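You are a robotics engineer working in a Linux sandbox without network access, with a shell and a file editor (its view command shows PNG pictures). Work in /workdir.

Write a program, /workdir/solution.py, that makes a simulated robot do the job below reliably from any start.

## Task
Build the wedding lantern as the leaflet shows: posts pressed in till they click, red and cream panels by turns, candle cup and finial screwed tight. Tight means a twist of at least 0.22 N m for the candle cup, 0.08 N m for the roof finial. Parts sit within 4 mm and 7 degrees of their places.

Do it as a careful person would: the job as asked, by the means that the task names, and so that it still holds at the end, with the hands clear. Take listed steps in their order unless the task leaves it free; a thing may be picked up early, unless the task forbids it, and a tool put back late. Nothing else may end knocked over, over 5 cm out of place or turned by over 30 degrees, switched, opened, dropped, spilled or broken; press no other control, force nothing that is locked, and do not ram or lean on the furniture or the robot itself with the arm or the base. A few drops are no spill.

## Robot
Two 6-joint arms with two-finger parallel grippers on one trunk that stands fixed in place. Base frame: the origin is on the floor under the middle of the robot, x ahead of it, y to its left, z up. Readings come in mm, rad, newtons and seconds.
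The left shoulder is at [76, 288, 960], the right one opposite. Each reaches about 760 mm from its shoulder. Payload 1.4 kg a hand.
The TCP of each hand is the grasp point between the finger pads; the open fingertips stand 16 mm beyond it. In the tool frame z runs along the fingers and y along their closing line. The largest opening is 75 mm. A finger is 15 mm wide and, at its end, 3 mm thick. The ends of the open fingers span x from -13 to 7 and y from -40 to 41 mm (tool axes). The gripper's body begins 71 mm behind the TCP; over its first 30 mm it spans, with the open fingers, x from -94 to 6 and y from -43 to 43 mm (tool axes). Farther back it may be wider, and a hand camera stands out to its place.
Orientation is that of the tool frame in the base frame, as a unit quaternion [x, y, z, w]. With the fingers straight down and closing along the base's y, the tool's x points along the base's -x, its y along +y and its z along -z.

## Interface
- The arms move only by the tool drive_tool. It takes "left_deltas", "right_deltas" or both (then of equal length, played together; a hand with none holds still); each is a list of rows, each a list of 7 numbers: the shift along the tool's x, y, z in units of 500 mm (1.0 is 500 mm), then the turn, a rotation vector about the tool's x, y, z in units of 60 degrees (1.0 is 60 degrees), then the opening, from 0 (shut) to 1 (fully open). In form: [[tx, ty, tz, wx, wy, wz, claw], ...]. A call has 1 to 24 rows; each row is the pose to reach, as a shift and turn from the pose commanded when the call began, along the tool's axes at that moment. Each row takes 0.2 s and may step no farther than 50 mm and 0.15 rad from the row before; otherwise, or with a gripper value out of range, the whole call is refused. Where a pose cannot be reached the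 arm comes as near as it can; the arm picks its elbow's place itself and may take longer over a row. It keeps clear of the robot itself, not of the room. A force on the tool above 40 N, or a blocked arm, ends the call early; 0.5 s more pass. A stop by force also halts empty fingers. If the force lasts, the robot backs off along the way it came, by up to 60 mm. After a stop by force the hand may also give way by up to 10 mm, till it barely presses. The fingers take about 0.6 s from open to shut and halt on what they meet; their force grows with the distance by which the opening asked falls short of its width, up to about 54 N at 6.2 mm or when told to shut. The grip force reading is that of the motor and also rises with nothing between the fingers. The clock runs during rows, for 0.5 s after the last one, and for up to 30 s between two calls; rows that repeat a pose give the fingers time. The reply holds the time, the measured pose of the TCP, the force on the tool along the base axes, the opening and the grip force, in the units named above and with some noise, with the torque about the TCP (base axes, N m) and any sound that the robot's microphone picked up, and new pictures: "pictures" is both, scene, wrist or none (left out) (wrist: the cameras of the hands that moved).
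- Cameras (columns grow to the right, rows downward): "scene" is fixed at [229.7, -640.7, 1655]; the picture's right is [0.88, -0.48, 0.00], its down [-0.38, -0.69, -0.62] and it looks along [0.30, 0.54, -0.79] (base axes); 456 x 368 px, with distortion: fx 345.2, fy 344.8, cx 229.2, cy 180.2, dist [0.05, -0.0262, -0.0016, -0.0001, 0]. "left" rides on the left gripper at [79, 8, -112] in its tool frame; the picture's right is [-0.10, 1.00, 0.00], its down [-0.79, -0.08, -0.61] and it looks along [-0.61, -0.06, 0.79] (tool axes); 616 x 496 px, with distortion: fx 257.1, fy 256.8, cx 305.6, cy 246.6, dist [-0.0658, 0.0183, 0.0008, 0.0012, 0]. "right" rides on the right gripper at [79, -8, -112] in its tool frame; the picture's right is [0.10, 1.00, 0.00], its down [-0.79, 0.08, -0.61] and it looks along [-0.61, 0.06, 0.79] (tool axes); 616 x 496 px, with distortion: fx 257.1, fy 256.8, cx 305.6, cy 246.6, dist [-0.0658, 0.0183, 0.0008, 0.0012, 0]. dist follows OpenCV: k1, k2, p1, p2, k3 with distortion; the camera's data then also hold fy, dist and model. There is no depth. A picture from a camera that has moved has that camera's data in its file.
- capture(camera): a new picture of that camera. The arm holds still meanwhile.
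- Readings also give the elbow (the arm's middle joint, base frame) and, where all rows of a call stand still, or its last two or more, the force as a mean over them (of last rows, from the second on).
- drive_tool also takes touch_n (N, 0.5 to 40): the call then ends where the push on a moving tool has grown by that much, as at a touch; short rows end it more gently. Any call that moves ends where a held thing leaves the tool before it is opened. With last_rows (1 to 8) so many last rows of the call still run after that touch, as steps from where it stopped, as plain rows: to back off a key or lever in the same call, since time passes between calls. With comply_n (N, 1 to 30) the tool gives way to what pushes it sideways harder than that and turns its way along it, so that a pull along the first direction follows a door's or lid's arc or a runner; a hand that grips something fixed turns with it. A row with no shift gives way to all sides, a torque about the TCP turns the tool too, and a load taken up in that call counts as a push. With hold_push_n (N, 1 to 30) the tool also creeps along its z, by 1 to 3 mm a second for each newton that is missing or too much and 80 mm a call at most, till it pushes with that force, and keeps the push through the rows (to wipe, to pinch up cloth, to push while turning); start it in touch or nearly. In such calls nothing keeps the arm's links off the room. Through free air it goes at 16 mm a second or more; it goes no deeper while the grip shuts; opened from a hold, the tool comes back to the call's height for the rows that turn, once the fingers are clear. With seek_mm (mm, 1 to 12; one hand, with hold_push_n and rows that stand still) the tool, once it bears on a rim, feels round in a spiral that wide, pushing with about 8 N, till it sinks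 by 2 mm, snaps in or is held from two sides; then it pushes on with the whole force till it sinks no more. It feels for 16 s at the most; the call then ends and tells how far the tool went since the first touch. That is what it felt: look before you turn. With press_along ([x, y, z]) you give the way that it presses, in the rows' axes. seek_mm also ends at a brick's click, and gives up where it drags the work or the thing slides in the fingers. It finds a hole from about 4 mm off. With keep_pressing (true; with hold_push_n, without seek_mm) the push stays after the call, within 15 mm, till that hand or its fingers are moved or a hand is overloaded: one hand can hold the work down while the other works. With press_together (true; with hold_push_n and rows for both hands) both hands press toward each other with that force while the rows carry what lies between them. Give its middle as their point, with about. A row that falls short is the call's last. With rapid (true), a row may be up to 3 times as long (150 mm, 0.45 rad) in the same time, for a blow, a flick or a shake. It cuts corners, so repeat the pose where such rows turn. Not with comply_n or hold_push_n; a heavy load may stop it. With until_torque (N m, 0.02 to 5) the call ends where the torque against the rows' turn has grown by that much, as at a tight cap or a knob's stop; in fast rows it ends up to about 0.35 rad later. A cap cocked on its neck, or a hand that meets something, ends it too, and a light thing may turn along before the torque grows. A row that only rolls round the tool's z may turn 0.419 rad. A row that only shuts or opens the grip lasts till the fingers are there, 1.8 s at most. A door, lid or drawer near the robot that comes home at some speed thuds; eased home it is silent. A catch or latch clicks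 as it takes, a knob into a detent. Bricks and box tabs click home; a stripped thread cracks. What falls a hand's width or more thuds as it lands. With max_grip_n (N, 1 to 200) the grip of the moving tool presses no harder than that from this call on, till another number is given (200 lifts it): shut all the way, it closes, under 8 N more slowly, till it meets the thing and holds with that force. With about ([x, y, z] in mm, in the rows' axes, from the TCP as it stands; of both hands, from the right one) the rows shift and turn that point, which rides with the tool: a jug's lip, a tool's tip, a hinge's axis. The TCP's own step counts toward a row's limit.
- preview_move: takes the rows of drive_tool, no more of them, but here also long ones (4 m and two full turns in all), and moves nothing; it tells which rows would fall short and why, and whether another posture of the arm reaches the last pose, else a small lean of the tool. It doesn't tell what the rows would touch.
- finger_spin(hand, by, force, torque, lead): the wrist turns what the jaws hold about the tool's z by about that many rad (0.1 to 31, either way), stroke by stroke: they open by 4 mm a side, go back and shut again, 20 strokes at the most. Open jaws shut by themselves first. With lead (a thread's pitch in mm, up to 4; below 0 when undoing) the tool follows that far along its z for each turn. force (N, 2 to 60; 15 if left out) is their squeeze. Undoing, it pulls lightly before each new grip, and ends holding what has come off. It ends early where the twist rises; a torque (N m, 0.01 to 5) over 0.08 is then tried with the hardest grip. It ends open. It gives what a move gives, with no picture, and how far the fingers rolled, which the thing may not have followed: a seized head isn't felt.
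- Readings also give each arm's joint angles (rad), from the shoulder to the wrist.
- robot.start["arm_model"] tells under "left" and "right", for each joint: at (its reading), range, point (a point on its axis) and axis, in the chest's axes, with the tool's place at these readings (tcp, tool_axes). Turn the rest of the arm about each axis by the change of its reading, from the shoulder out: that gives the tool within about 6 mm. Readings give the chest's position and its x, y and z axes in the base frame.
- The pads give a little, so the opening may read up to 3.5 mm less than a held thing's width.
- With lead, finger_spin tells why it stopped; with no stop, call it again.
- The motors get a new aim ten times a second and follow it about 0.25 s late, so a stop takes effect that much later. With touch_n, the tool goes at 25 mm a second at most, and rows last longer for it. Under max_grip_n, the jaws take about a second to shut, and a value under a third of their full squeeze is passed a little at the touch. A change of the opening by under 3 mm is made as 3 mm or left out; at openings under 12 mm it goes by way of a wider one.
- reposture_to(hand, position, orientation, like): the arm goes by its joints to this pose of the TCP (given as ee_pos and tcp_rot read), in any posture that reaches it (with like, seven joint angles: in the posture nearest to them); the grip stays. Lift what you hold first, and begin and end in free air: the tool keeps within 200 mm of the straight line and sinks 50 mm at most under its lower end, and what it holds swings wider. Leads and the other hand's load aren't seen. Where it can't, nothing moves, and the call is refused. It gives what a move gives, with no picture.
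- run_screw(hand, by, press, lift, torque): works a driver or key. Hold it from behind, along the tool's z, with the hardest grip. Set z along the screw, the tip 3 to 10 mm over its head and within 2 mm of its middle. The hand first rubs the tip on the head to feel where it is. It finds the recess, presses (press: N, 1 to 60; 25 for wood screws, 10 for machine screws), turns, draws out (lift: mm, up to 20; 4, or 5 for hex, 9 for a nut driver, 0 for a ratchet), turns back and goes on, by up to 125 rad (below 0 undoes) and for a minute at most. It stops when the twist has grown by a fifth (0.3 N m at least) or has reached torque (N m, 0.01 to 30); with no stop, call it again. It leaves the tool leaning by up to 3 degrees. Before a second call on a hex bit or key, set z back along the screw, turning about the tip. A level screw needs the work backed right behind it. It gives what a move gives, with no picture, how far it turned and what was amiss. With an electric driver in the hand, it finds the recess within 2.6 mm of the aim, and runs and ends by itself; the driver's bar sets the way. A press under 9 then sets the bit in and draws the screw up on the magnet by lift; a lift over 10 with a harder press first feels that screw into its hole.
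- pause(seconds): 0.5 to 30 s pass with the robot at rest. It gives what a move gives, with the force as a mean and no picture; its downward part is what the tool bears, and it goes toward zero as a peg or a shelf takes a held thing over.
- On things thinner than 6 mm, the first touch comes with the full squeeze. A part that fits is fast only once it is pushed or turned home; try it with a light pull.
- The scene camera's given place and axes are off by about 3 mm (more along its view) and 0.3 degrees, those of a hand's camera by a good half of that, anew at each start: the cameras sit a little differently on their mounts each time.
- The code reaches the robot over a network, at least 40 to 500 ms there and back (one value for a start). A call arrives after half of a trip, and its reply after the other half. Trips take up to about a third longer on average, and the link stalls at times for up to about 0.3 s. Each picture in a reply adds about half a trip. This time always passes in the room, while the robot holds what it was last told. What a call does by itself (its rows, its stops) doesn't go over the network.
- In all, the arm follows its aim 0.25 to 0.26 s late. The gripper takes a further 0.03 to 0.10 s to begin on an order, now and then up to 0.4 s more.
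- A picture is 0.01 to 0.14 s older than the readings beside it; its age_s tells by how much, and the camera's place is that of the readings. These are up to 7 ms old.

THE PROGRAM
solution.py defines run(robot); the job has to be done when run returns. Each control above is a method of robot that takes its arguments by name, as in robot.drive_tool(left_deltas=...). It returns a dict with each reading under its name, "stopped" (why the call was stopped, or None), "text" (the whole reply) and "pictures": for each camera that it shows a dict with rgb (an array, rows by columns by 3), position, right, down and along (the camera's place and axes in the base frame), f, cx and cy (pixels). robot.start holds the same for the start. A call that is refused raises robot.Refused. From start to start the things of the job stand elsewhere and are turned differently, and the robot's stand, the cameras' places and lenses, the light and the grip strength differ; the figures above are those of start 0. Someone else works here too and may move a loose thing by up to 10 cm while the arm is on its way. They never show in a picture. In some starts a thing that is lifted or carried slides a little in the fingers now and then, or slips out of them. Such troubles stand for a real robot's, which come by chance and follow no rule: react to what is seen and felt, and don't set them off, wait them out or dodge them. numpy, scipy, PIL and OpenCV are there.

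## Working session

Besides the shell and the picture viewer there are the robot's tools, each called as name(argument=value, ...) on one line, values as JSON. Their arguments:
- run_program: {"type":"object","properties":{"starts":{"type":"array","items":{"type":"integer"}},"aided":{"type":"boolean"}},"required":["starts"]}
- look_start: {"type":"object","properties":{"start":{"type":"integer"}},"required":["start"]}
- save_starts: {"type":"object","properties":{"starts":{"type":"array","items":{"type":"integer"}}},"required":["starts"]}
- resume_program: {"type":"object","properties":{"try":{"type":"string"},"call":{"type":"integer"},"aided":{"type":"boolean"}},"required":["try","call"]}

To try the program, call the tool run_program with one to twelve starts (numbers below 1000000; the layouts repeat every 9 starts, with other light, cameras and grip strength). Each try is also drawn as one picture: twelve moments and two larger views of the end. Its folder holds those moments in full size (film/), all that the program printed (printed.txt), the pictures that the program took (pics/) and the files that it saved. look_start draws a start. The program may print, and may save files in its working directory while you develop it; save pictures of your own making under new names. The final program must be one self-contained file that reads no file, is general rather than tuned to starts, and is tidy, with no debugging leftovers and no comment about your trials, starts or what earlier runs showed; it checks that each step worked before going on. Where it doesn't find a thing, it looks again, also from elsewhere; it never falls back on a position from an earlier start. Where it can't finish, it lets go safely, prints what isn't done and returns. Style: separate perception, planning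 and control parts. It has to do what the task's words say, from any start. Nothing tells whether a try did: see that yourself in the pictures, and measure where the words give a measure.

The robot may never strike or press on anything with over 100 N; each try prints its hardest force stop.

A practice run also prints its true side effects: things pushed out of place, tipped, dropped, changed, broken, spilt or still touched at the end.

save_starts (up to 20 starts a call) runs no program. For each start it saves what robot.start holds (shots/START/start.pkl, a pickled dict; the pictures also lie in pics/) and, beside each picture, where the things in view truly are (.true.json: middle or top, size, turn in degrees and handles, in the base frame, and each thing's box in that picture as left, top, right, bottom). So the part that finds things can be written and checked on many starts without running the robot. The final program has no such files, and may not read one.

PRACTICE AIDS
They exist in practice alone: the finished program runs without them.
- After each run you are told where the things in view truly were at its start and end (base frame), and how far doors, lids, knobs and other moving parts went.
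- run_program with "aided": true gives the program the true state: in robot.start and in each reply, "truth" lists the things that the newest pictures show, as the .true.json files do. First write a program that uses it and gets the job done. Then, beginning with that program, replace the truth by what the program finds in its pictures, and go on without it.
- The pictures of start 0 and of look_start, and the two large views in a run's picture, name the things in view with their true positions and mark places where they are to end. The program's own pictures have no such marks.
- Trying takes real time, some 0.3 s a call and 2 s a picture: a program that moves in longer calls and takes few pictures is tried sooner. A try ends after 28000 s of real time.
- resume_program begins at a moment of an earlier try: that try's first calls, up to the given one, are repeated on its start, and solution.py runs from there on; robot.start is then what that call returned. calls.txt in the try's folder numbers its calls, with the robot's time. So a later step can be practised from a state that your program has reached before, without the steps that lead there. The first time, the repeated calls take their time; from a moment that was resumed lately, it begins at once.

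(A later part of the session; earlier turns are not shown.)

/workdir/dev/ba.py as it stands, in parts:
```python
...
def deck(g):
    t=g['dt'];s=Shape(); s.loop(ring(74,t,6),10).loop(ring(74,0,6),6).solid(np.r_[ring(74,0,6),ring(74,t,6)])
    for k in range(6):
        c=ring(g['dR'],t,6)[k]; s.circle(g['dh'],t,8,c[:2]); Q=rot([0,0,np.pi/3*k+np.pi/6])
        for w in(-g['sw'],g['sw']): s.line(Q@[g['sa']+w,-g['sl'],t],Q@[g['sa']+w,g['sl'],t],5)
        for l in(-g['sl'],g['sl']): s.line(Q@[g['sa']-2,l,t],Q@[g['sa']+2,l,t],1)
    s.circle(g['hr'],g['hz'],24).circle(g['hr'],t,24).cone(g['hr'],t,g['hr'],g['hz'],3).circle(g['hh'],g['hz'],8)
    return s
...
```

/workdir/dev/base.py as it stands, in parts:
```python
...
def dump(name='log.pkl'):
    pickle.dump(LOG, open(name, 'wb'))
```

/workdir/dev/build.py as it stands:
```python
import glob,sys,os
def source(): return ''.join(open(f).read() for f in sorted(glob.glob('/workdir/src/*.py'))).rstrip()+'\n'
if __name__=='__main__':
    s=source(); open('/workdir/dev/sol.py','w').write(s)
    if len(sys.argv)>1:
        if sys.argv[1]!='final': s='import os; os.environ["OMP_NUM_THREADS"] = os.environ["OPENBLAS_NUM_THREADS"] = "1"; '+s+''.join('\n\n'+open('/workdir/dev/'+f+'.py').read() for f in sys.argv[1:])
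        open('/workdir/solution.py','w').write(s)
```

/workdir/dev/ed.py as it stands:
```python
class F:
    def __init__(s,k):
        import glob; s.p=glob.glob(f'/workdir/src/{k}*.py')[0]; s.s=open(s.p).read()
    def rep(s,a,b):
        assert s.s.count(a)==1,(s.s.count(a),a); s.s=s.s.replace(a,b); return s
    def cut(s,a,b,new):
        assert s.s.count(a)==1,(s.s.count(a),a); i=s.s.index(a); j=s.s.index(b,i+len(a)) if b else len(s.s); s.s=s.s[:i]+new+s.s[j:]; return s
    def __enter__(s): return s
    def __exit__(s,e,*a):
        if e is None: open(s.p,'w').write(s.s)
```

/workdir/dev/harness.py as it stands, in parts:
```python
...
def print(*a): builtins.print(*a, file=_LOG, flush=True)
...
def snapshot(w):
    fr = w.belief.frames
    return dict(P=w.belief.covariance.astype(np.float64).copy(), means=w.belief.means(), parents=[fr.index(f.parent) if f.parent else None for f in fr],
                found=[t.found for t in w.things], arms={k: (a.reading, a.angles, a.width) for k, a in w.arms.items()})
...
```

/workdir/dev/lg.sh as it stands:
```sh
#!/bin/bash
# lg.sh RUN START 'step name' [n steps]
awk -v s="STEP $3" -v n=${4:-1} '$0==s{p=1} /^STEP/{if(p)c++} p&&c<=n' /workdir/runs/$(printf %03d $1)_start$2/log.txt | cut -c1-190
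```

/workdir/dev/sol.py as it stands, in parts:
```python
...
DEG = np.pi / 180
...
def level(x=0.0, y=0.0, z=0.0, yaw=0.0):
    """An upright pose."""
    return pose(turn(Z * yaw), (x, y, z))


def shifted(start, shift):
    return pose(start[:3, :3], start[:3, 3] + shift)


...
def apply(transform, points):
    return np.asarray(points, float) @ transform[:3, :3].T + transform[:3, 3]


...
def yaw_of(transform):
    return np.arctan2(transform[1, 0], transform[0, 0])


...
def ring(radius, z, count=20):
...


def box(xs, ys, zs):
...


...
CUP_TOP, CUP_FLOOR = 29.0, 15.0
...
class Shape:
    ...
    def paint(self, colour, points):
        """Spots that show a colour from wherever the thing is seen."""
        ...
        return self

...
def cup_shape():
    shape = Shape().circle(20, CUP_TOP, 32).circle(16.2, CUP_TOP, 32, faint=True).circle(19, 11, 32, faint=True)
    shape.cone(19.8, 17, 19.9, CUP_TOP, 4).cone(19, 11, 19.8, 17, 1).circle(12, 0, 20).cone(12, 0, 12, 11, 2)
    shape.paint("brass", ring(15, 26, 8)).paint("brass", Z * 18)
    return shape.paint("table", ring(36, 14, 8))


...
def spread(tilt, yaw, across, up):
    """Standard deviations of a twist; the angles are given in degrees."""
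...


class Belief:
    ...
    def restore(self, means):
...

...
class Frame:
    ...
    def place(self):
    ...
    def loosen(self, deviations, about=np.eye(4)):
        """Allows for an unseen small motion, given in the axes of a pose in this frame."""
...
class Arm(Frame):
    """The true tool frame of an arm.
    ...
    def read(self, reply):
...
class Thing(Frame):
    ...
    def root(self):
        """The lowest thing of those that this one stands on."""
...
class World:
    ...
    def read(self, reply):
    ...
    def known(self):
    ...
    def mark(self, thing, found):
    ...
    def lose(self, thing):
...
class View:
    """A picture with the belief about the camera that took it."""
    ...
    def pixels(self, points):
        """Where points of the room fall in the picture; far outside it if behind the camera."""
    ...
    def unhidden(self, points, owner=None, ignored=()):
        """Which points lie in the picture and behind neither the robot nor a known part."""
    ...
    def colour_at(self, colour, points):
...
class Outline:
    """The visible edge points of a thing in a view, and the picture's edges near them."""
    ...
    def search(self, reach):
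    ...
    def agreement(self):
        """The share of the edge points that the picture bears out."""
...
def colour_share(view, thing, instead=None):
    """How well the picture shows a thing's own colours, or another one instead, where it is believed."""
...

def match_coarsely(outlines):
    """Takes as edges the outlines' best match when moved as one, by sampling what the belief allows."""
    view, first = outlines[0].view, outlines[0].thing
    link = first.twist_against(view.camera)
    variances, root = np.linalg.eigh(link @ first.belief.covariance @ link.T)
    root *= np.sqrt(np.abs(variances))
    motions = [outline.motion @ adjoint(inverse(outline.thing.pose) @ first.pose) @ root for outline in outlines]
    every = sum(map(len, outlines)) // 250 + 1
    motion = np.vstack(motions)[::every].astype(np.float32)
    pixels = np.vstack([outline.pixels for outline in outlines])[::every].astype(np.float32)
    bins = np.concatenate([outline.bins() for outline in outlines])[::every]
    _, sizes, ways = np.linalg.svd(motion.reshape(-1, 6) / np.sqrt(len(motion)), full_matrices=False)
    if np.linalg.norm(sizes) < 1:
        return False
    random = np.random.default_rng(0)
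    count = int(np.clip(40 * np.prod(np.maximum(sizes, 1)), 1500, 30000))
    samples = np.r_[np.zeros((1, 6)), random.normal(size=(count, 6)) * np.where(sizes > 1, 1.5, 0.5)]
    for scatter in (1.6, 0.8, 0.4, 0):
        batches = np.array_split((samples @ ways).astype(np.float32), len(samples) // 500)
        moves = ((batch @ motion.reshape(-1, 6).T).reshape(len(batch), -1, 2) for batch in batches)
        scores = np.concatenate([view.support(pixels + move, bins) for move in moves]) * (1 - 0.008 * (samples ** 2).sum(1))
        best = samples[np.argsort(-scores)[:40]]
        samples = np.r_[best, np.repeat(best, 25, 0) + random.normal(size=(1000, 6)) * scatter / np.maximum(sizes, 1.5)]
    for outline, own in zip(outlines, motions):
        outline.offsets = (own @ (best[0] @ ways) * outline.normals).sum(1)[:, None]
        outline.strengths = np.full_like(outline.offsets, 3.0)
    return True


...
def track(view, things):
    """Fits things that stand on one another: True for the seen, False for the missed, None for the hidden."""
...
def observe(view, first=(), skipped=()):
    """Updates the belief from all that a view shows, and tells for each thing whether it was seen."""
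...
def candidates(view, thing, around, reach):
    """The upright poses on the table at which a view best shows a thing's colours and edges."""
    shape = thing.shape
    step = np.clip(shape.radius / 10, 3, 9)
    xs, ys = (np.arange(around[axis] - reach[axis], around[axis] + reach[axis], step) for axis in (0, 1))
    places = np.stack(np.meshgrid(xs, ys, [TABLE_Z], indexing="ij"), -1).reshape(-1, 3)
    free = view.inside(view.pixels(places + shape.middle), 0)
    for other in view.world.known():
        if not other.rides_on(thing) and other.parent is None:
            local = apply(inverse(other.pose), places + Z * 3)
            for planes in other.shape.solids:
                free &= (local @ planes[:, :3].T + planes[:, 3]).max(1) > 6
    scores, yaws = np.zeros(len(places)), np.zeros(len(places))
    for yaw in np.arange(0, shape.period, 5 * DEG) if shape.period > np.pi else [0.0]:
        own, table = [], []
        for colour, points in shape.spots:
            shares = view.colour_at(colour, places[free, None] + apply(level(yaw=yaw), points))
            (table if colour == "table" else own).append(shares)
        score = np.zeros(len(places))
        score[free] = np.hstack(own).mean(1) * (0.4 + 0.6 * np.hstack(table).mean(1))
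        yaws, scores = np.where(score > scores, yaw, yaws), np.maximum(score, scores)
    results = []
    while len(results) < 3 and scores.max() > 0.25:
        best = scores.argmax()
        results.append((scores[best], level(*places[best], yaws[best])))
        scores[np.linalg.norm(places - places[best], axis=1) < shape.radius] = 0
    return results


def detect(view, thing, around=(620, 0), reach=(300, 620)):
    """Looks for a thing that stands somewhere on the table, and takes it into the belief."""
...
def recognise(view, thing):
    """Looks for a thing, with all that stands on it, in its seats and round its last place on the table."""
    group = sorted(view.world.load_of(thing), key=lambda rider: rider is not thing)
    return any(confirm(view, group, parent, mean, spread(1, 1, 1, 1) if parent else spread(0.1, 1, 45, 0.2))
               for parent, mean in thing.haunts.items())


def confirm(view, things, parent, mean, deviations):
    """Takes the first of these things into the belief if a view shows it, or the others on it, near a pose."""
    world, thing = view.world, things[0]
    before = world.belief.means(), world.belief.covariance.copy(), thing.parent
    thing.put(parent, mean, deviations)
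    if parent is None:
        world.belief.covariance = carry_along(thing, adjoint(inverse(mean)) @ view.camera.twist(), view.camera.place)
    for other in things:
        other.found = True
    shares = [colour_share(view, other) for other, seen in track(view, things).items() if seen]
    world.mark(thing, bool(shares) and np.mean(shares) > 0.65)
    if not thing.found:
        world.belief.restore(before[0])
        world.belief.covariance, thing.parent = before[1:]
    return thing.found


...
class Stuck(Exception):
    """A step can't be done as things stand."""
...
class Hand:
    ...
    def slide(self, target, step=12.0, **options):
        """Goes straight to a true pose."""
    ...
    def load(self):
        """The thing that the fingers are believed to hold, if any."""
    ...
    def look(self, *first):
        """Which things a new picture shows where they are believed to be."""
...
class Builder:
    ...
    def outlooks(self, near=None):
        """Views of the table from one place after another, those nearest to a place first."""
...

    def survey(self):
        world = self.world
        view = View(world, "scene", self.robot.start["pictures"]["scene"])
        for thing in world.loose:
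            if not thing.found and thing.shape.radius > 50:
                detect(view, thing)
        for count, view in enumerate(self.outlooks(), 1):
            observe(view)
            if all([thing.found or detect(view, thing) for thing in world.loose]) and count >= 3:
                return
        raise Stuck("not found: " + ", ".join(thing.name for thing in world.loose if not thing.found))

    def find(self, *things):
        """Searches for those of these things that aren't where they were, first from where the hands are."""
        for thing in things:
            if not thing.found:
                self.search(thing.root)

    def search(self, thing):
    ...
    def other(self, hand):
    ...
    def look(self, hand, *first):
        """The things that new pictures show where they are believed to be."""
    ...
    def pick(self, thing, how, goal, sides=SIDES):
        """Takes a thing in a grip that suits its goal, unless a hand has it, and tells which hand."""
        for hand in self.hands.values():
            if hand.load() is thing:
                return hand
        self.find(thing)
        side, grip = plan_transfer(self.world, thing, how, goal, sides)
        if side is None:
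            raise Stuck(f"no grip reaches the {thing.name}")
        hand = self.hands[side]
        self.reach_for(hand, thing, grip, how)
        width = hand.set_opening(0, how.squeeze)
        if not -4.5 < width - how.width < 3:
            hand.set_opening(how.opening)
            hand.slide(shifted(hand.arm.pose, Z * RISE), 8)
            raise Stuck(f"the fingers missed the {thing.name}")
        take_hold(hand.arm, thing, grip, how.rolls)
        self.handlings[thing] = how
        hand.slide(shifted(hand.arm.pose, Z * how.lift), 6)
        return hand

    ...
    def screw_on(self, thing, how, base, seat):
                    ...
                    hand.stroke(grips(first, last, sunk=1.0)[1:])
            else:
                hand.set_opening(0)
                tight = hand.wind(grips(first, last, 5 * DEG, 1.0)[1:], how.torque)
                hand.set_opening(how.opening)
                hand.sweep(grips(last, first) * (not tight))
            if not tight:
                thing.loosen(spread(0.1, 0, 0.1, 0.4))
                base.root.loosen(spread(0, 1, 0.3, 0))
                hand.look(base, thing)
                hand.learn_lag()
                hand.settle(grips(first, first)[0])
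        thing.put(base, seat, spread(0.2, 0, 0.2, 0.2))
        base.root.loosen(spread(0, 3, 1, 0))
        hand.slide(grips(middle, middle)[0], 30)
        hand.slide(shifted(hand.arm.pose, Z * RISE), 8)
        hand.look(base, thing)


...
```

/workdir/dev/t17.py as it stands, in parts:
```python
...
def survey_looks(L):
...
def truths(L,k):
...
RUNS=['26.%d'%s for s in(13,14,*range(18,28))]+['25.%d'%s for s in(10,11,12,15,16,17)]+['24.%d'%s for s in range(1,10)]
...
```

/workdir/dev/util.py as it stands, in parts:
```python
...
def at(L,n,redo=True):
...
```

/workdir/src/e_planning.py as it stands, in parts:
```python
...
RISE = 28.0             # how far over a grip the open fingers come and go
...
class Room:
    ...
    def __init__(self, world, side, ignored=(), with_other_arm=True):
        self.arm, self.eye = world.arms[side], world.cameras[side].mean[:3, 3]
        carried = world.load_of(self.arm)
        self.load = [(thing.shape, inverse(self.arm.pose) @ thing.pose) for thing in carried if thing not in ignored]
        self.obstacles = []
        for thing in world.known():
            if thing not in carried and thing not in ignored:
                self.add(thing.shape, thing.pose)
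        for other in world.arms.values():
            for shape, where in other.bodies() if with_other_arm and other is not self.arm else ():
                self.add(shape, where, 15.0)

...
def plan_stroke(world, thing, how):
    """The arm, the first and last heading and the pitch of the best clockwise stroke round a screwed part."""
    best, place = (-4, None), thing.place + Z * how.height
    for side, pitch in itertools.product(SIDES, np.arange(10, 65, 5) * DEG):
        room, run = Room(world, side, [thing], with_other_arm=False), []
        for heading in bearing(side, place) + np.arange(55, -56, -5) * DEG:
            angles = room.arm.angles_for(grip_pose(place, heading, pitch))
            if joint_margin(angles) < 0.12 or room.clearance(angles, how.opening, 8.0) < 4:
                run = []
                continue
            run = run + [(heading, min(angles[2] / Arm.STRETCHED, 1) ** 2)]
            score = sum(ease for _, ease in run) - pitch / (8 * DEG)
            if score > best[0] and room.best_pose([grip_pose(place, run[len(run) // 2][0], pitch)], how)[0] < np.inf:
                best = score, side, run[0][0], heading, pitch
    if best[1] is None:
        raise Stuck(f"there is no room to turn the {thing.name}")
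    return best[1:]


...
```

```bash
cd /workdir/dev; export OMP_NUM_THREADS=1; python3 - <<'EOF'
from ed import F
with F('b') as f:
    f.rep('''shape.paint("brass", ring(15, 26, 8)).paint("brass", Z * 18)''','''shape.paint("brass", ring(18, CUP_TOP, 10)).paint("brass", Z * 18)''')
with F('d') as f:
    f.rep('''def match_coarsely(''', '''def stands_out(view, thing):
    """Whether a fitted thing shows clearly enough, by edges, colours and the table round it, to be no other."""
    outline = Outline(view, thing)
    if len(outline) < 28:
        return False
    outline.search(2)
    around = [apply(thing.pose, points) for colour, points in thing.shape.spots if colour == "table" and not thing.parent]
    bare = [share for points in around for share in view.colour_at("table", points[view.unhidden(points)])]
    return outline.agreement() > 0.72 and colour_share(view, thing) > 0.6 and np.mean(bare or [1]) > 0.55


def match_coarsely(''')
    f.rep('''    shares = [colour_share(view, other) for other, seen in track(view, things).items() if seen]
    world.mark(thing, bool(shares) and np.mean(shares) > 0.65)
''','''    clear = [stands_out(view, other) for other, seen in track(view, things).items() if seen]
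    world.mark(thing, 3 * sum(clear) > len(clear))
''')
    f.rep(".max(1) > 6\n", ".max(1) > 0.4 * shape.radius\n")
with F('g') as f:
    f.cut('''        for count, view in enumerate(self.outlooks(), 1):''','''    def find(''','''        sightings = collections.Counter()
        for view in self.outlooks():
            seen = observe(view, world.loose)
            for thing in world.loose:
                if seen.get(thing) is False:
                    world.mark(thing, False)
                    sightings[thing] = 0
                sightings[thing] += bool(seen.get(thing) if thing.found else detect(view, thing))
            if all(sightings[thing] > 1 for thing in world.loose):
                return
        if not all(thing.found for thing in world.loose):
            raise Stuck("not found: " + ", ".join(thing.name for thing in world.loose if not thing.found))

''')
EOF
python3 build.py; cat > t19.py <<'EOF'
"""detection stats: each thing lost in turn in each survey view"""
from t17 import *
import collections
C=collections.Counter()
for run in RUNS[int(sys.argv[1])::2]:
    L=load(run); w=L['w']; k=int(run.split('.')[1]); T=truths(L,k); v=View(w,'scene',L['start']['pictures']['scene']); pos=0
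    if k%9==3: T['finial']=np.array([476,-206])
    o=run+' scene-miss '+','.join(t.name for t in w.loose if t.shape.radius>50 and not detect(v,t))+' |'; S=collections.Counter(); done=None
    for i,n in enumerate(survey_looks(L)):
        for c in L['calls'][pos:n]: w.read(c[2])
        pos=n; l=L['by'][n]; v=View(w,l['name'],l['pic']); seen=observe(v,w.loose)
        for t in w.loose:
            if seen.get(t) is False: w.mark(t,False); S[t]=0; o+=' %d:lost %s'%(i,t.name)
            S[t]+=bool(seen.get(t) if t.found else detect(v,t))
            if t.found and t.name in T and math.dist(t.place[:2],T[t.name])>20: o+=' %d:WRONG %s'%(i,t.name)
        if done is None and all(S[t]>1 for t in w.loose): done=i
    print(o,'done',done,[ (t.name,S[t]) for t in w.loose if S[t]<2])
EOF
python3 t19.py 0 > /tmp/o0 & python3 t19.py 1 >/tmp/o1; wait; cat /tmp/o0 /tmp/o1 | cut -c1-220
```

```text
26.13 scene-miss  | done None [('roof', 1)]
26.18 scene-miss rack | done None [('roof', 1), ('crown', 1)]
26.20 scene-miss  | done None [('roof', 1)]
26.22 scene-miss  | done None [('roof', 1)]
26.24 scene-miss  | done None [('roof', 1)]
26.26 scene-miss  | done None [('roof', 0)]
25.10 scene-miss  | done None [('foot', 1), ('roof', 0), ('crown', 0)]
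25.12 scene-miss  | done None [('rack', 1), ('roof', 0), ('crown', 1)]
25.16 scene-miss  | done 4 []
24.1 scene-miss  | done None [('roof', 0), ('crown', 0)]
24.3 scene-miss  | done None [('rack', 1), ('roof', 0), ('crown', 1)]
24.5 scene-miss  | done None [('rack', 1), ('roof', 0), ('crown', 0)]
24.7 scene-miss  | done None [('roof', 0), ('crown', 1)]
24.9 scene-miss  | done None [('roof', 0), ('crown', 0)]
26.14 scene-miss  | done None [('roof', 0)]
26.19 scene-miss rack | done None [('rack', 0), ('roof', 1), ('crown', 1)]
26.21 scene-miss  | done None [('roof', 1)]
26.23 scene-miss  | done None [('roof', 0)]
26.25 scene-miss rack | done 6 []
26.27 scene-miss rack | done None [('roof', 1), ('crown', 1)]
25.11 scene-miss  | done None [('roof', 1)]
25.15 scene-miss rack | done None [('rack', 1), ('roof', 1)]
25.17 scene-miss  | done None [('roof', 0), ('crown', 1)]
24.2 scene-miss  | done None [('rack', 1), ('roof', 0), ('crown', 1)]
24.4 scene-miss  | done None [('roof', 0), ('crown', 1)]
24.6 scene-miss rack | done None [('rack', 1), ('roof', 1)]
24.8 scene-miss deck | done None [('roof', 0), ('crown', 1)]
```

```bash
cd /workdir/dev; export OMP_NUM_THREADS=1; cat > t20.py <<'EOF'
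from t17 import *
import collections
ROWS=[]; _so=sol.stands_out
def so(v,t):
    o=Outline(v,t); r=_so(v,t)
    if len(o):
        o.search(2); P=np.vstack([apply(t.pose,p) for c,p in t.shape.spots if c=='table']); P=P[v.unhidden(P)]
        ROWS.append((run,v.name,t.name,math.dist(t.place[:2],T[t.name]) if t.name in T else 0,r,len(o),o.agreement(),colour_share(v,t),np.mean(v.colour_at('table',P)) if len(P) else 1))
    return r
sol.stands_out=so
for run in RUNS[int(sys.argv[1])::2]:
    L=load(run); w=L['w']; k=int(run.split('.')[1]); T=truths(L,k); v=View(w,'scene',L['start']['pictures']['scene']); pos=0
    if k%9==3: T['finial']=np.array([476,-206])
    for t in w.loose: t.shape.radius>50 and detect(v,t)
    for i,n in enumerate(survey_looks(L)[:6]):
        for c in L['calls'][pos:n]: w.read(c[2])
        pos=n; l=L['by'][n]; v=View(w,l['name'],l['pic']); observe(v,w.loose)
        for t in w.loose:
            if t.found:
                s=snapshot(w); w.mark(t,False); detect(v,t); restore(w,s)
            else: detect(v,t)
pickle.dump(ROWS,open('/tmp/c%s.pkl'%sys.argv[1],'wb'))
EOF
cat > t18.py <<'EOF'
import pickle,numpy as np
np.set_printoptions(precision=2,suppress=True,linewidth=200)
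R=pickle.load(open('/tmp/c0.pkl','rb'))+pickle.load(open('/tmp/c1.pkl','rb'))
for nm in sorted({x[2] for x in R}):
  for cam in(1,0):
    for lab,f in(('true',lambda d:d<22),('false',lambda d:d>=22)):
        r=[x for x in R if x[2]==nm and f(x[3]) and (x[1]=='scene')==cam and x[5]>=28]
        if r: A=np.array([x[6:] for x in r]); print(nm,'scene' if cam else 'hand',lab,'%d/%d'%(sum(x[4] for x in r),len(r)),*np.percentile(A,[0,10,50] if lab=='true' else [50,90,100],axis=0).T)
for x in R:
    if x[4] and x[3]>22: print(x[:3],np.array(x[3:],float))
EOF
python3 t20.py 0 & python3 t20.py 1; wait; python3 t18.py | head -40
```

```text
candle hand true 97/98 [0.79 0.88 0.93] [0.45 0.91 0.97] [0.79 0.9  1.  ]
candle hand false 0/6 [0.54 0.55 0.57] [0.58 0.71 0.75] [0.2  0.62 0.72]
candle cup hand true 102/104 [0.91 0.95 0.98] [0.78 0.81 0.89] [0.08 0.88 1.  ]
candle cup hand false 0/13 [0.63 0.68 0.73] [0.42 0.64 0.66] [0.25 0.7  1.  ]
crown scene true 27/27 [0.79 0.83 0.88] [0.83 0.84 0.93] [0.84 0.95 0.99]
crown hand true 95/96 [0.86 0.9  0.93] [0.54 0.77 0.86] [0.08 0.95 1.  ]
crown hand false 0/2 [0.63 0.67 0.68] [0.52 0.52 0.52] [0.28 0.28 0.28]
deck scene true 26/26 [0.8  0.85 0.92] [0.75 0.8  0.89] [0.82 0.85 0.9 ]
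deck hand true 110/113 [0.89 0.92 0.96] [0.44 0.72 0.75] [0.08 0.89 1.  ]
finial hand true 72/83 [0.59 0.73 0.88] [0.92 0.97 0.99] [0.05 0.84 1.  ]
finial hand false 0/19 [0.58 0.77 0.81] [0.51 0.56 0.66] [0.32 0.41 0.68]
foot scene true 27/27 [0.81 0.87 0.96] [0.85 0.86 0.91] [0.91 0.98 1.  ]
foot hand true 120/121 [0.57 0.81 0.85] [0.82 0.9  0.95] [0.75 0.98 1.  ]
foot hand false 0/1 [0.57 0.57 0.57] [0.12 0.12 0.12] [0.3 0.3 0.3]
rack scene true 21/26 [0.59 0.76 0.83] [0.46 0.57 0.74] [0.57 0.61 0.82]
rack hand true 32/94 [0.48 0.58 0.8 ] [0.25 0.35 0.58] [0.1  0.54 0.75]
roof scene true 27/27 [0.85 0.85 0.89] [0.8  0.85 0.93] [0.79 0.84 0.94]
roof hand true 96/103 [0.49 0.82 0.88] [0.56 0.69 0.78] [0.06 0.83 0.94]
roof hand false 0/4 [0.54 0.62 0.66] [0.35 0.68 0.79] [0.43 0.77 0.86]
```

```bash
cd /workdir/dev; export OMP_NUM_THREADS=1; cat > t21.py <<'EOF'
from t17 import *
for run in RUNS:
    L=load(run); w=L['w']; o=run
    vs=[('scene',0)]+[(0,n) for n in survey_looks(L)[:2]]
    for s,n in vs:
        if n: w.read(L['calls'][n-1][2]); l=L['by'][n]; v=View(w,l['name'],l['pic'])
        else: v=View(w,'scene',L['start']['pictures']['scene'])
        r,g,b=np.moveaxis(np.log(v.smooth+6),2,0); raw=np.stack([(r+g+b)/3,r-g,g-b],-1); ref=(raw-v.tones)[0,0]
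        P=box(range(470,780,20),range(-400,400,20),[740]); px=np.round(v.pixels(P[v.unhidden(P)])).astype(int); m=np.median(raw[px[:,1],px[:,0]],0)
        o+=' %s%s'%(m,'' if abs(m-ref)[1:].max()<.03 else 'REF%s'%ref)
    if 'REF' in o or run<'25': print(o)
EOF
python3 t21.py
```

```text
26.13 [ 4.95 -0.1  -0.16]REF[ 5.12 -0.15 -0.18] [ 5.09 -0.09 -0.15] [ 4.99 -0.03 -0.09]REF[ 5.1  -0.18 -0.19]
26.14 [ 5.06 -0.09 -0.13] [ 5.06 -0.06 -0.11]REF[ 4.95 -0.24 -0.22] [ 5.05 -0.14 -0.16]
26.22 [ 5.08 -0.11 -0.16]REF[ 5.21 -0.15 -0.18] [ 5.03 -0.11 -0.18] [ 4.9   0.01 -0.1 ]REF[ 5.   -0.14 -0.21]
26.25 [ 4.93 -0.14 -0.18] [ 4.98 -0.12 -0.2 ]REF[ 5.16 -0.15 -0.21] [ 5.01 -0.15 -0.19]
26.26 [ 4.99 -0.06 -0.12]REF[ 5.13 -0.12 -0.13] [ 4.83 -0.12 -0.17] [ 4.93  0.02 -0.08]REF[ 5.07 -0.14 -0.17]
25.17 [ 4.95 -0.06 -0.17]REF[ 5.13 -0.11 -0.19] [ 4.91 -0.12 -0.17] [ 4.81  0.01 -0.08]REF[ 4.98 -0.14 -0.19]
24.1 [ 5.   -0.14 -0.18] [ 5.   -0.16 -0.21] [ 5.07 -0.14 -0.18]
24.2 [ 5.03 -0.15 -0.19] [ 4.96 -0.19 -0.2 ] [ 5.08 -0.12 -0.17]
24.3 [ 5.07 -0.14 -0.16] [ 5.05 -0.12 -0.18] [ 5.09 -0.13 -0.17]
24.4 [ 4.99 -0.05 -0.15]REF[ 5.16 -0.12 -0.18] [ 5.08 -0.13 -0.16] [ 4.72 -0.03 -0.11]REF[ 4.84 -0.18 -0.21]
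24.5 [ 4.95 -0.18 -0.2 ] [ 5.17 -0.21 -0.22] [ 5.   -0.14 -0.18]
24.6 [ 5.08 -0.14 -0.19] [ 5.05 -0.17 -0.2 ] [ 5.11 -0.13 -0.18]
24.7 [ 5.01 -0.12 -0.16] [ 5.07 -0.11 -0.16] [ 4.99 -0.1  -0.13]
24.8 [ 4.95 -0.11 -0.17]REF[ 5.09 -0.16 -0.19] [ 4.93 -0.13 -0.19] [ 4.92  0.05 -0.04]REF[ 5.05 -0.11 -0.16]
24.9 [ 5.01 -0.13 -0.2 ] [ 4.88 -0.14 -0.16] [ 5.2  -0.11 -0.14]
```

```bash
cd /workdir/dev; export OMP_NUM_THREADS=1; python3 - <<'EOF'
from ed import F
with F('d') as f:
    f.cut('''        """Each pixel's colour against that of the table''','''    @functools.cached_property
    def colour_maps''','''        """Each pixel's colour against that of the table, which is the bluest bright thing in view."""
        red, green, blue = np.moveaxis(np.log(self.smooth + 6), 2, 0)
        tones = np.stack([(red + green + blue) / 3, red - green, green - blue], -1)
        blueness = (blue - red) * (blue > green + 0.04) * (tones[..., 0] > 4.3)
        bluish = tones[blueness > max(0.65 * np.percentile(blueness, 99), 0.12)]
        return tones - (np.median(bluish, axis=0) if len(bluish) > 500 else np.array([5.0, -0.14, -0.18]))

''')
    f.rep('''    for other in things:
        other.found = True
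''','''    world.mark(thing, True)
''')
EOF
python3 build.py; python3 t21.py | grep REF | cut -c1-170; python3 t20.py 0 & python3 t20.py 1; wait; python3 t18.py | head -40
```

```text
26.13 [ 4.95 -0.1  -0.16]REF[ 5.12 -0.15 -0.18] [ 5.09 -0.09 -0.15] [ 4.99 -0.03 -0.09]REF[ 5.1  -0.18 -0.19]
26.22 [ 5.08 -0.11 -0.16]REF[ 5.21 -0.15 -0.18] [ 5.03 -0.11 -0.18] [ 4.9   0.01 -0.1 ]REF[ 5.   -0.14 -0.21]
26.25 [ 4.93 -0.14 -0.18] [ 4.98 -0.12 -0.2 ]REF[ 5.15 -0.15 -0.21] [ 5.01 -0.15 -0.19]
26.26 [ 4.99 -0.06 -0.12]REF[ 5.13 -0.12 -0.13] [ 4.83 -0.12 -0.17] [ 4.93  0.02 -0.08]REF[ 5.07 -0.14 -0.17]
25.17 [ 4.95 -0.06 -0.17]REF[ 5.13 -0.11 -0.18] [ 4.91 -0.12 -0.17] [ 4.81  0.01 -0.08]REF[ 4.98 -0.14 -0.19]
24.4 [ 4.99 -0.05 -0.15]REF[ 5.16 -0.12 -0.18] [ 5.08 -0.13 -0.16] [ 4.72 -0.03 -0.11]REF[ 4.84 -0.18 -0.21]
24.8 [ 4.95 -0.11 -0.17]REF[ 5.09 -0.16 -0.19] [ 4.93 -0.13 -0.19] [ 4.92  0.05 -0.04]REF[ 5.06 -0.1  -0.16]
candle hand true 99/100 [0.77 0.86 0.93] [0.45 0.9  0.97] [0.79 0.9  1.  ]
candle hand false 0/7 [0.52 0.56 0.57] [0.58 0.62 0.64] [0.38 0.72 0.72]
candle cup hand true 104/104 [0.91 0.94 0.98] [0.73 0.82 0.89] [0.76 0.88 1.  ]
candle cup hand false 0/5 [0.59 0.67 0.67] [0.42 0.47 0.49] [0.39 0.8  1.  ]
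crown scene true 27/27 [0.79 0.83 0.88] [0.83 0.84 0.93] [0.84 0.95 0.99]
crown hand true 97/97 [0.87 0.9  0.93] [0.69 0.77 0.86] [0.82 0.95 1.  ]
crown hand false 0/2 [0.63 0.64 0.65] [0.51 0.51 0.51] [0.28 0.28 0.28]
deck scene true 26/26 [0.8  0.85 0.92] [0.75 0.8  0.89] [0.82 0.85 0.91]
deck hand true 113/113 [0.89 0.92 0.96] [0.61 0.73 0.75] [0.87 0.9  1.  ]
finial hand true 74/82 [0.55 0.72 0.91] [0.96 0.98 0.99] [0.68 0.87 1.  ]
finial hand false 0/16 [0.55 0.69 0.78] [0.5  0.53 0.53] [0.34 0.43 0.69]
foot scene true 27/27 [0.81 0.87 0.96] [0.85 0.87 0.91] [0.91 0.96 1.  ]
foot hand true 122/123 [0.62 0.81 0.85] [0.82 0.9  0.95] [0.9 1.  1. ]
foot hand false 0/3 [0.51 0.56 0.57] [0.11 0.13 0.13] [0.31 0.36 0.37]
rack scene true 25/26 [0.68 0.83 0.9 ] [0.53 0.88 0.96] [0.68 0.75 0.95]
rack hand true 60/68 [0.54 0.73 0.93] [0.28 0.81 0.98] [0.33 0.92 0.99]
roof scene true 27/27 [0.83 0.85 0.89] [0.8  0.85 0.93] [0.79 0.84 0.94]
roof hand true 98/102 [0.72 0.82 0.88] [0.55 0.71 0.78] [0.7  0.87 0.94]
roof hand false 0/4 [0.54 0.62 0.66] [0.37 0.68 0.79] [0.43 0.81 0.91]
```

```bash
cd /workdir/dev; export OMP_NUM_THREADS=1; python3 - <<'EOF'
from ed import F
with F('d') as f:
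    f.cut('''    return any(confirm(view, group, parent''','''def confirm''','''    guesses = [(parent, mean, spread(1, 1, 1, 1)) for parent, mean in thing.haunts.items() if parent]
    if None in thing.haunts:
        guesses += [(None, thing.haunts[None] @ level(yaw=yaw * DEG), spread(0.1, 2.5, 25 if yaw else 45, 0.2))
                    for yaw in (0, -8, 8, -16, 16, -24, 24, -32)]
    return any(confirm(view, group, *guess) for guess in guesses)


''')
with F('e') as f:
    f.rep('''        for thing in world.known():
            if thing not in carried and thing not in ignored:''','''        for thing in world.things:
            is_near = thing.found or (thing.root in (world.foot, world.rack) and thing.root.haunts)
            if is_near and thing not in carried and thing not in ignored:''')
    f.rep('''            run = run + [(heading, min(angles[2] / Arm.STRETCHED, 1) ** 2)]
''','''            run = run * (sum(ease for _, ease in run) > 0) + [(heading, min((angles[2] - Arm.STRETCHED) / (8 * DEG) + 0.5, 1))]
''')
    f.rep("best, place = (-4, None)", "best, place = (-8, None)")
with F('g') as f:
    f.cut('''        for thing in world.loose:
            if not thing.found and thing.shape.radius > 50:''','''            seen = observe(view, world.loose)''','''        sightings = {thing: 2 * (thing.shape.radius > 50 and (thing.found or detect(view, thing))) for thing in world.loose}
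        for count, view in enumerate(self.outlooks(), 1):
''')
    f.rep("if all(sightings[thing] > 1 for thing in world.loose):", "if count >= 3 and min(sightings.values()) >= 2:")
    f.rep('''    def survey(self):
''','''    def survey(self):
        """Finds the large things in the scene picture, and each small one in two views of the hands."""
''')
    f.rep('''                base.root.loosen(spread(0, 1, 0.3, 0))
''','''                base.root.loosen(spread(0, 2, 2.5, 0))
''')
    f.rep('''        base.root.loosen(spread(0, 3, 1, 0))
''','''        base.root.loosen(spread(0, 4, 3, 0))
''')
    f.rep('''        hand.slide(shifted(hand.arm.pose, Z * RISE), 8)
        hand.look(base, thing)

''','''        hand.slide(shifted(hand.arm.pose, Z * RISE), 8)
        if hand.look(base, thing).get(base) is False:
            self.world.lose(base.root)

''')
EOF
sed -i 's/run \* (sum(ease for _, ease in run) > 0) + /(run if sum(ease for _, ease in run) > 0 else []) + /' ../src/e_planning.py
python3 build.py; cat > t22.py <<'EOF'
from util import *
L=load('25.10'); w=L['w']
for n in (179,196,198,201,204,206):
    v=at(L,n,False); w.lose(w.foot); t0=time.time(); print(n,v.name,recognise(v,w.foot),w.deck.place,yaw_of(w.deck.pose)/DEG,'%.1fs'%(time.time()-t0))
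EOF
python3 t22.py; ./lg.sh 25 11 'the deck' 2 | grep -v twist | head -24;  ./lg.sh 25 13 'the deck' | head -24; ./lg.sh 25 17 'bringing the lantern within reach' | head -24; ./lg.sh 25 17 'red panel 1' | head -8; python3 t13.py 25 10 11 12 13 14 15 16 17 18 | cut -c1-150
```

```text
179 left False [ 586.81 -103.36  769.5 ] 7.825336715647801 1.0s
196 right True [572.85 -93.44 769.44] -13.839132931270157 0.6s
198 right True [572.89 -92.05 769.46] -13.264128071020954 0.3s
201 left True [574.55 -93.05 769.49] -13.171762061032883 0.3s
204 right True [571.77 -91.96 769.49] -13.367334007835371 0.3s
206 right True [572.38 -92.01 769.51] -13.43025332015526 0.3s
STEP the deck
  look #23 right deck True n251 a0.98 d[ 4.9 -0.8 -0.5] seen 4 missed [] 0.2s
  look #25 right deck True n218 a0.97 d[ 0.7 -0.5 -0.1] seen 4 missed [] 0.2s
   #29 drive_tool stopped in row 7 (right hand): the held thing left the tool; the commanded pose is now the measured one []
the deck: stopped in row 7 (right hand): the held thing left the tool; the commanded pose is now the measured one
  look #32 right seen 3 missed [] 0.2s
  look #36 right deck True n240 a0.95 d[ 1.3 -1.1  0.6] seen 5 missed [] 0.2s
  look #38 right deck True n212 a0.97 d[-0.   0.5  0.1] seen 5 missed [] 0.2s
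  look #44 right seen 4 missed [] 0.2s
  look #45 left seen 4 missed [] 0.2s
     held [14.5 0.0 34.6 | 49.6 -142.8 -13.3] 29.2
  look #46 right foot False n29 a0.41 d[ 0.1 -0.   0. ] deck True n201 a0.97 d[0.1 0.  0. ] seen 4 missed ['foot'] 0.2s
  look #47 left foot True n109 a0.81 d[-0.4 -0.7 -0. ] deck True n205 a0.81 d[-0.6 -0.7 -0.1] seen 5 missed [] 0.2s
     miss 2.37 [-4.5 2.2 1.9 | -0.3 0.8 -57.5] slack -0.07
  look #49 right foot True n28 a0.57 d[-0.3 -0.2 -0.3] deck True n201 a0.97 d[0. 0. 0.] seen 5 missed [] 0.2s
  look #50 left foot True n107 a0.85 d[ 0.1 -0.1 -0. ] deck True n207 a0.80 d[-0.1 -0.1 -0.1] seen 5 missed [] 0.1s
     miss 1.18 [-2.3 0.1 -0.5 | -0.1 0.7 -59.6] slack -0.15
  look #52 right foot True n28 a0.43 d[-0.7 -0.   0.5] deck True n201 a0.96 d[0.1 0.  0. ] seen 4 missed ['post 1'] 0.2s
  look #53 left foot True n107 a0.81 d[ 0.  -0.1 -0. ] deck True n207 a0.76 d[-0.3 -0.2  0.1] seen 5 missed [] 0.1s
     miss 0.84 [-1.6 0.6 -2.6 | 0.2 0.5 -59.8] slack -0.13
  look #55 right foot True n27 a0.56 d[-1.1 -1.   0.5] deck True n201 a0.98 d[0.2 0.  0. ] seen 4 missed [] 0.2s
  look #56 left foot True n103 a0.81 d[ 0.  -0.1  0. ] deck True n206 a0.71 d[-0.8 -0.4  0.8] seen 5 missed [] 0.1s
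     offset [1.7 -0.5 37.0 | 0.2 -0.2 -60.0] [-2.5 -2.1 -2.2]
  look #58 right foot True n47 a0.55 d[-1.5 -1.2  1.6] deck True n188 a0.96 d[ 0.2  0.  -0. ] seen 4 missed ['post 1'] 0.2s
STEP the deck
  look #53 right deck True n245 a0.96 d[0.9 1.6 1.8] seen 3 missed [] 0.2s
  look #55 right deck True n210 a0.97 d[ 1.3 -1.   0.3] seen 4 missed [] 0.2s
  look #60 right seen 3 missed ['candle'] 0.2s
     held [18.8 -0.1 30.6 | -9.2 -139.3 3.3] 29.4
  look #61 right foot True n32 a0.50 d[0.1 0.  0. ] deck True n194 a0.99 d[ 0.  0. -0.] seen 4 missed ['candle'] 0.2s
     miss 5.27 [-5.5 0.3 2.4 | 0.3 1.9 7.4] slack 0.00
  look #63 right foot False n29 a0.35 d[-0.2  2.1 -0.2] deck True n194 a0.99 d[ 0.  0. -0.] seen 3 missed ['foot'] 0.2s
the deck: the foot isn't where it was
  look #67 right seen 4 missed [] 0.2s
  look #70 right seen 3 missed ['foot'] 0.1s
  look #71 left seen 3 missed ['candle'] 0.2s
     held [18.5 -0.1 30.5 | -9.2 -139.4 3.3] 29.4
  look #73 right foot True n31 a0.48 d[-1.2 -0.3 -0.6] deck True n194 a1.00 d[0.2 0.1 0. ] seen 4 missed [] 0.2s
  look #74 left foot True n109 a0.86 d[-0.2 -0.5 -0.1] deck True n203 a0.59 d[-0.4 -0.3 -0.3] seen 5 missed [] 0.2s
     miss 4.09 [-7.8 1.8 1.6 | 0.4 1.5 0.1] slack -0.09
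  look #76 right foot False n31 a0.48 d[ 0.2 -0.1 -0.1] deck True n194 a1.00 d[0.1 0.1 0.1] seen 3 missed ['foot'] 0.2s
  look #77 left foot True n107 a0.85 d[ 0.1 -0.3 -0.1] deck True n203 a0.69 d[-0.8 -1.  -0. ] seen 5 missed [] 0.1s
     miss 2.65 [-4.1 0.9 -1.4 | 0.3 0.5 0.1] slack -0.06
  look #79 right foot False n31 a0.44 d[-0.2 -0.1 -0. ] deck True n194 a0.99 d[0.2 0.1 0. ] seen 3 missed ['foot'] 0.2s
  look #80 left foot True n107 a0.83 d[-0.  -0.1 -0.1] deck True n202 a0.76 d[-0.5 -0.4 -0.4] seen 5 missed [] 0.1s
     miss 1.04 [-1.8 0.4 -0.6 | 0.4 0.4 0.1] slack -0.06
  look #82 right foot True n31 a0.50 d[-0.  -0.1 -0.1] deck True n194 a1.00 d[0.2 0.1 0.1] seen 4 missed [] 0.2s
  look #83 left foot True n107 a0.82 d[ 0.1 -0.  -0. ] deck True n202 a0.74 d[-0.1 -0.2 -0.1] seen 4 missed ['finial'] 0.1s
STEP bringing the lantern within reach
  look #182 left finial False n44 a0.04 d[-3.1 -0.7 -2.3] seen 1 missed ['finial'] 0.2s
bringing the lantern within reach: the finial isn't where it was
  look #183 left seen 1 missed [] 0.1s
  look #185 left seen 3 missed [] 0.2s
  look #189 right finial True n48 a0.97 d[ 1.9 -3.   1.9] seen 8 missed [] 0.3s
  look #191 right finial True n44 a0.89 d[-0.1  0.4  0.6] seen 8 missed [] 0.3s
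   #195 drive_tool stopped in row 6 (right hand): the held thing left the tool; the commanded pose is now the measured one []
bringing the lantern within reach: stopped in row 6 (right hand): the held thing left the tool; the commanded pose is now the measured one
  look #198 right seen 9 missed [] 0.3s
  look #202 right finial True n48 a0.95 d[0.7 3.1 1.6] seen 10 missed ['cream panel 2'] 0.3s
  look #204 right finial True n46 a0.89 d[ 0.4 -1.1 -0.2] seen 9 missed ['red panel 2', 'cream panel 2'] 0.3s
  look #211 right seen 3 missed [] 0.2s
  look #212 left seen 1 missed [] 0.1s
     held [7.5 -0.1 19.4 | -71.9 -124.4 25.6] 23.2
  look #217 right finial True n48 a1.00 d[-0.1 -0.2  0.6] seen 4 missed [] 0.2s
  look #222 left candle cup True n71 a0.94 d[-0.5 -0.5 -1.5] seen 14 missed [] 0.3s
  look #224 left candle cup True n72 a0.94 d[ 0.6  0.7 -0.1] seen 13 missed [] 0.3s
   drag width 39.0
  look #232 left foot None n12 a0.83 d[-0.2  1.1  0.9] deck True n193 a0.98 d[-0.2  1.2  0.9] candle cup True n73 a0.93 d[-0.2  1.2  0.9] candle True n38 a0.79 d[-0.2  1.3  1. ] seen 12 miss
== checkpoint s4 call 232 t 498.9 473.0
   cpu 14.3 22:43:12
STEP red panel 1
  look #389 right red panel 1 False n50 a0.28 d[-0.2 -2.   0.2] seen 9 missed ['red panel 1'] 0.3s
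red panel 1: the red panel 1 isn't where it was
  look #390 right seen 9 missed [] 0.2s
  look #392 right seen 12 missed [] 0.3s
  look #394 right seen 14 missed [] 0.3s
  look #397 left seen 9 missed [] 0.2s
  look #400 right red panel 1 True n50 a0.88 d[-1.   1.8 -0.7] seen 10 missed [] 0.3s
== 10
['lantern deck', 'battery candle', 'lantern crown', 'lantern roof', 'candle cup']
== 11
candle cup #65 t135 [422.   8. 754.] -104.0 -> #66 t138 [412. -69. 754.] -103.0
== 12
== 13
== 14
== 15
== 16
== 17
lantern deck #12 t32 [491. 201. 756.] -94.0 -> #13 t36 [560. 198. 756.] -95.0
== 18
```

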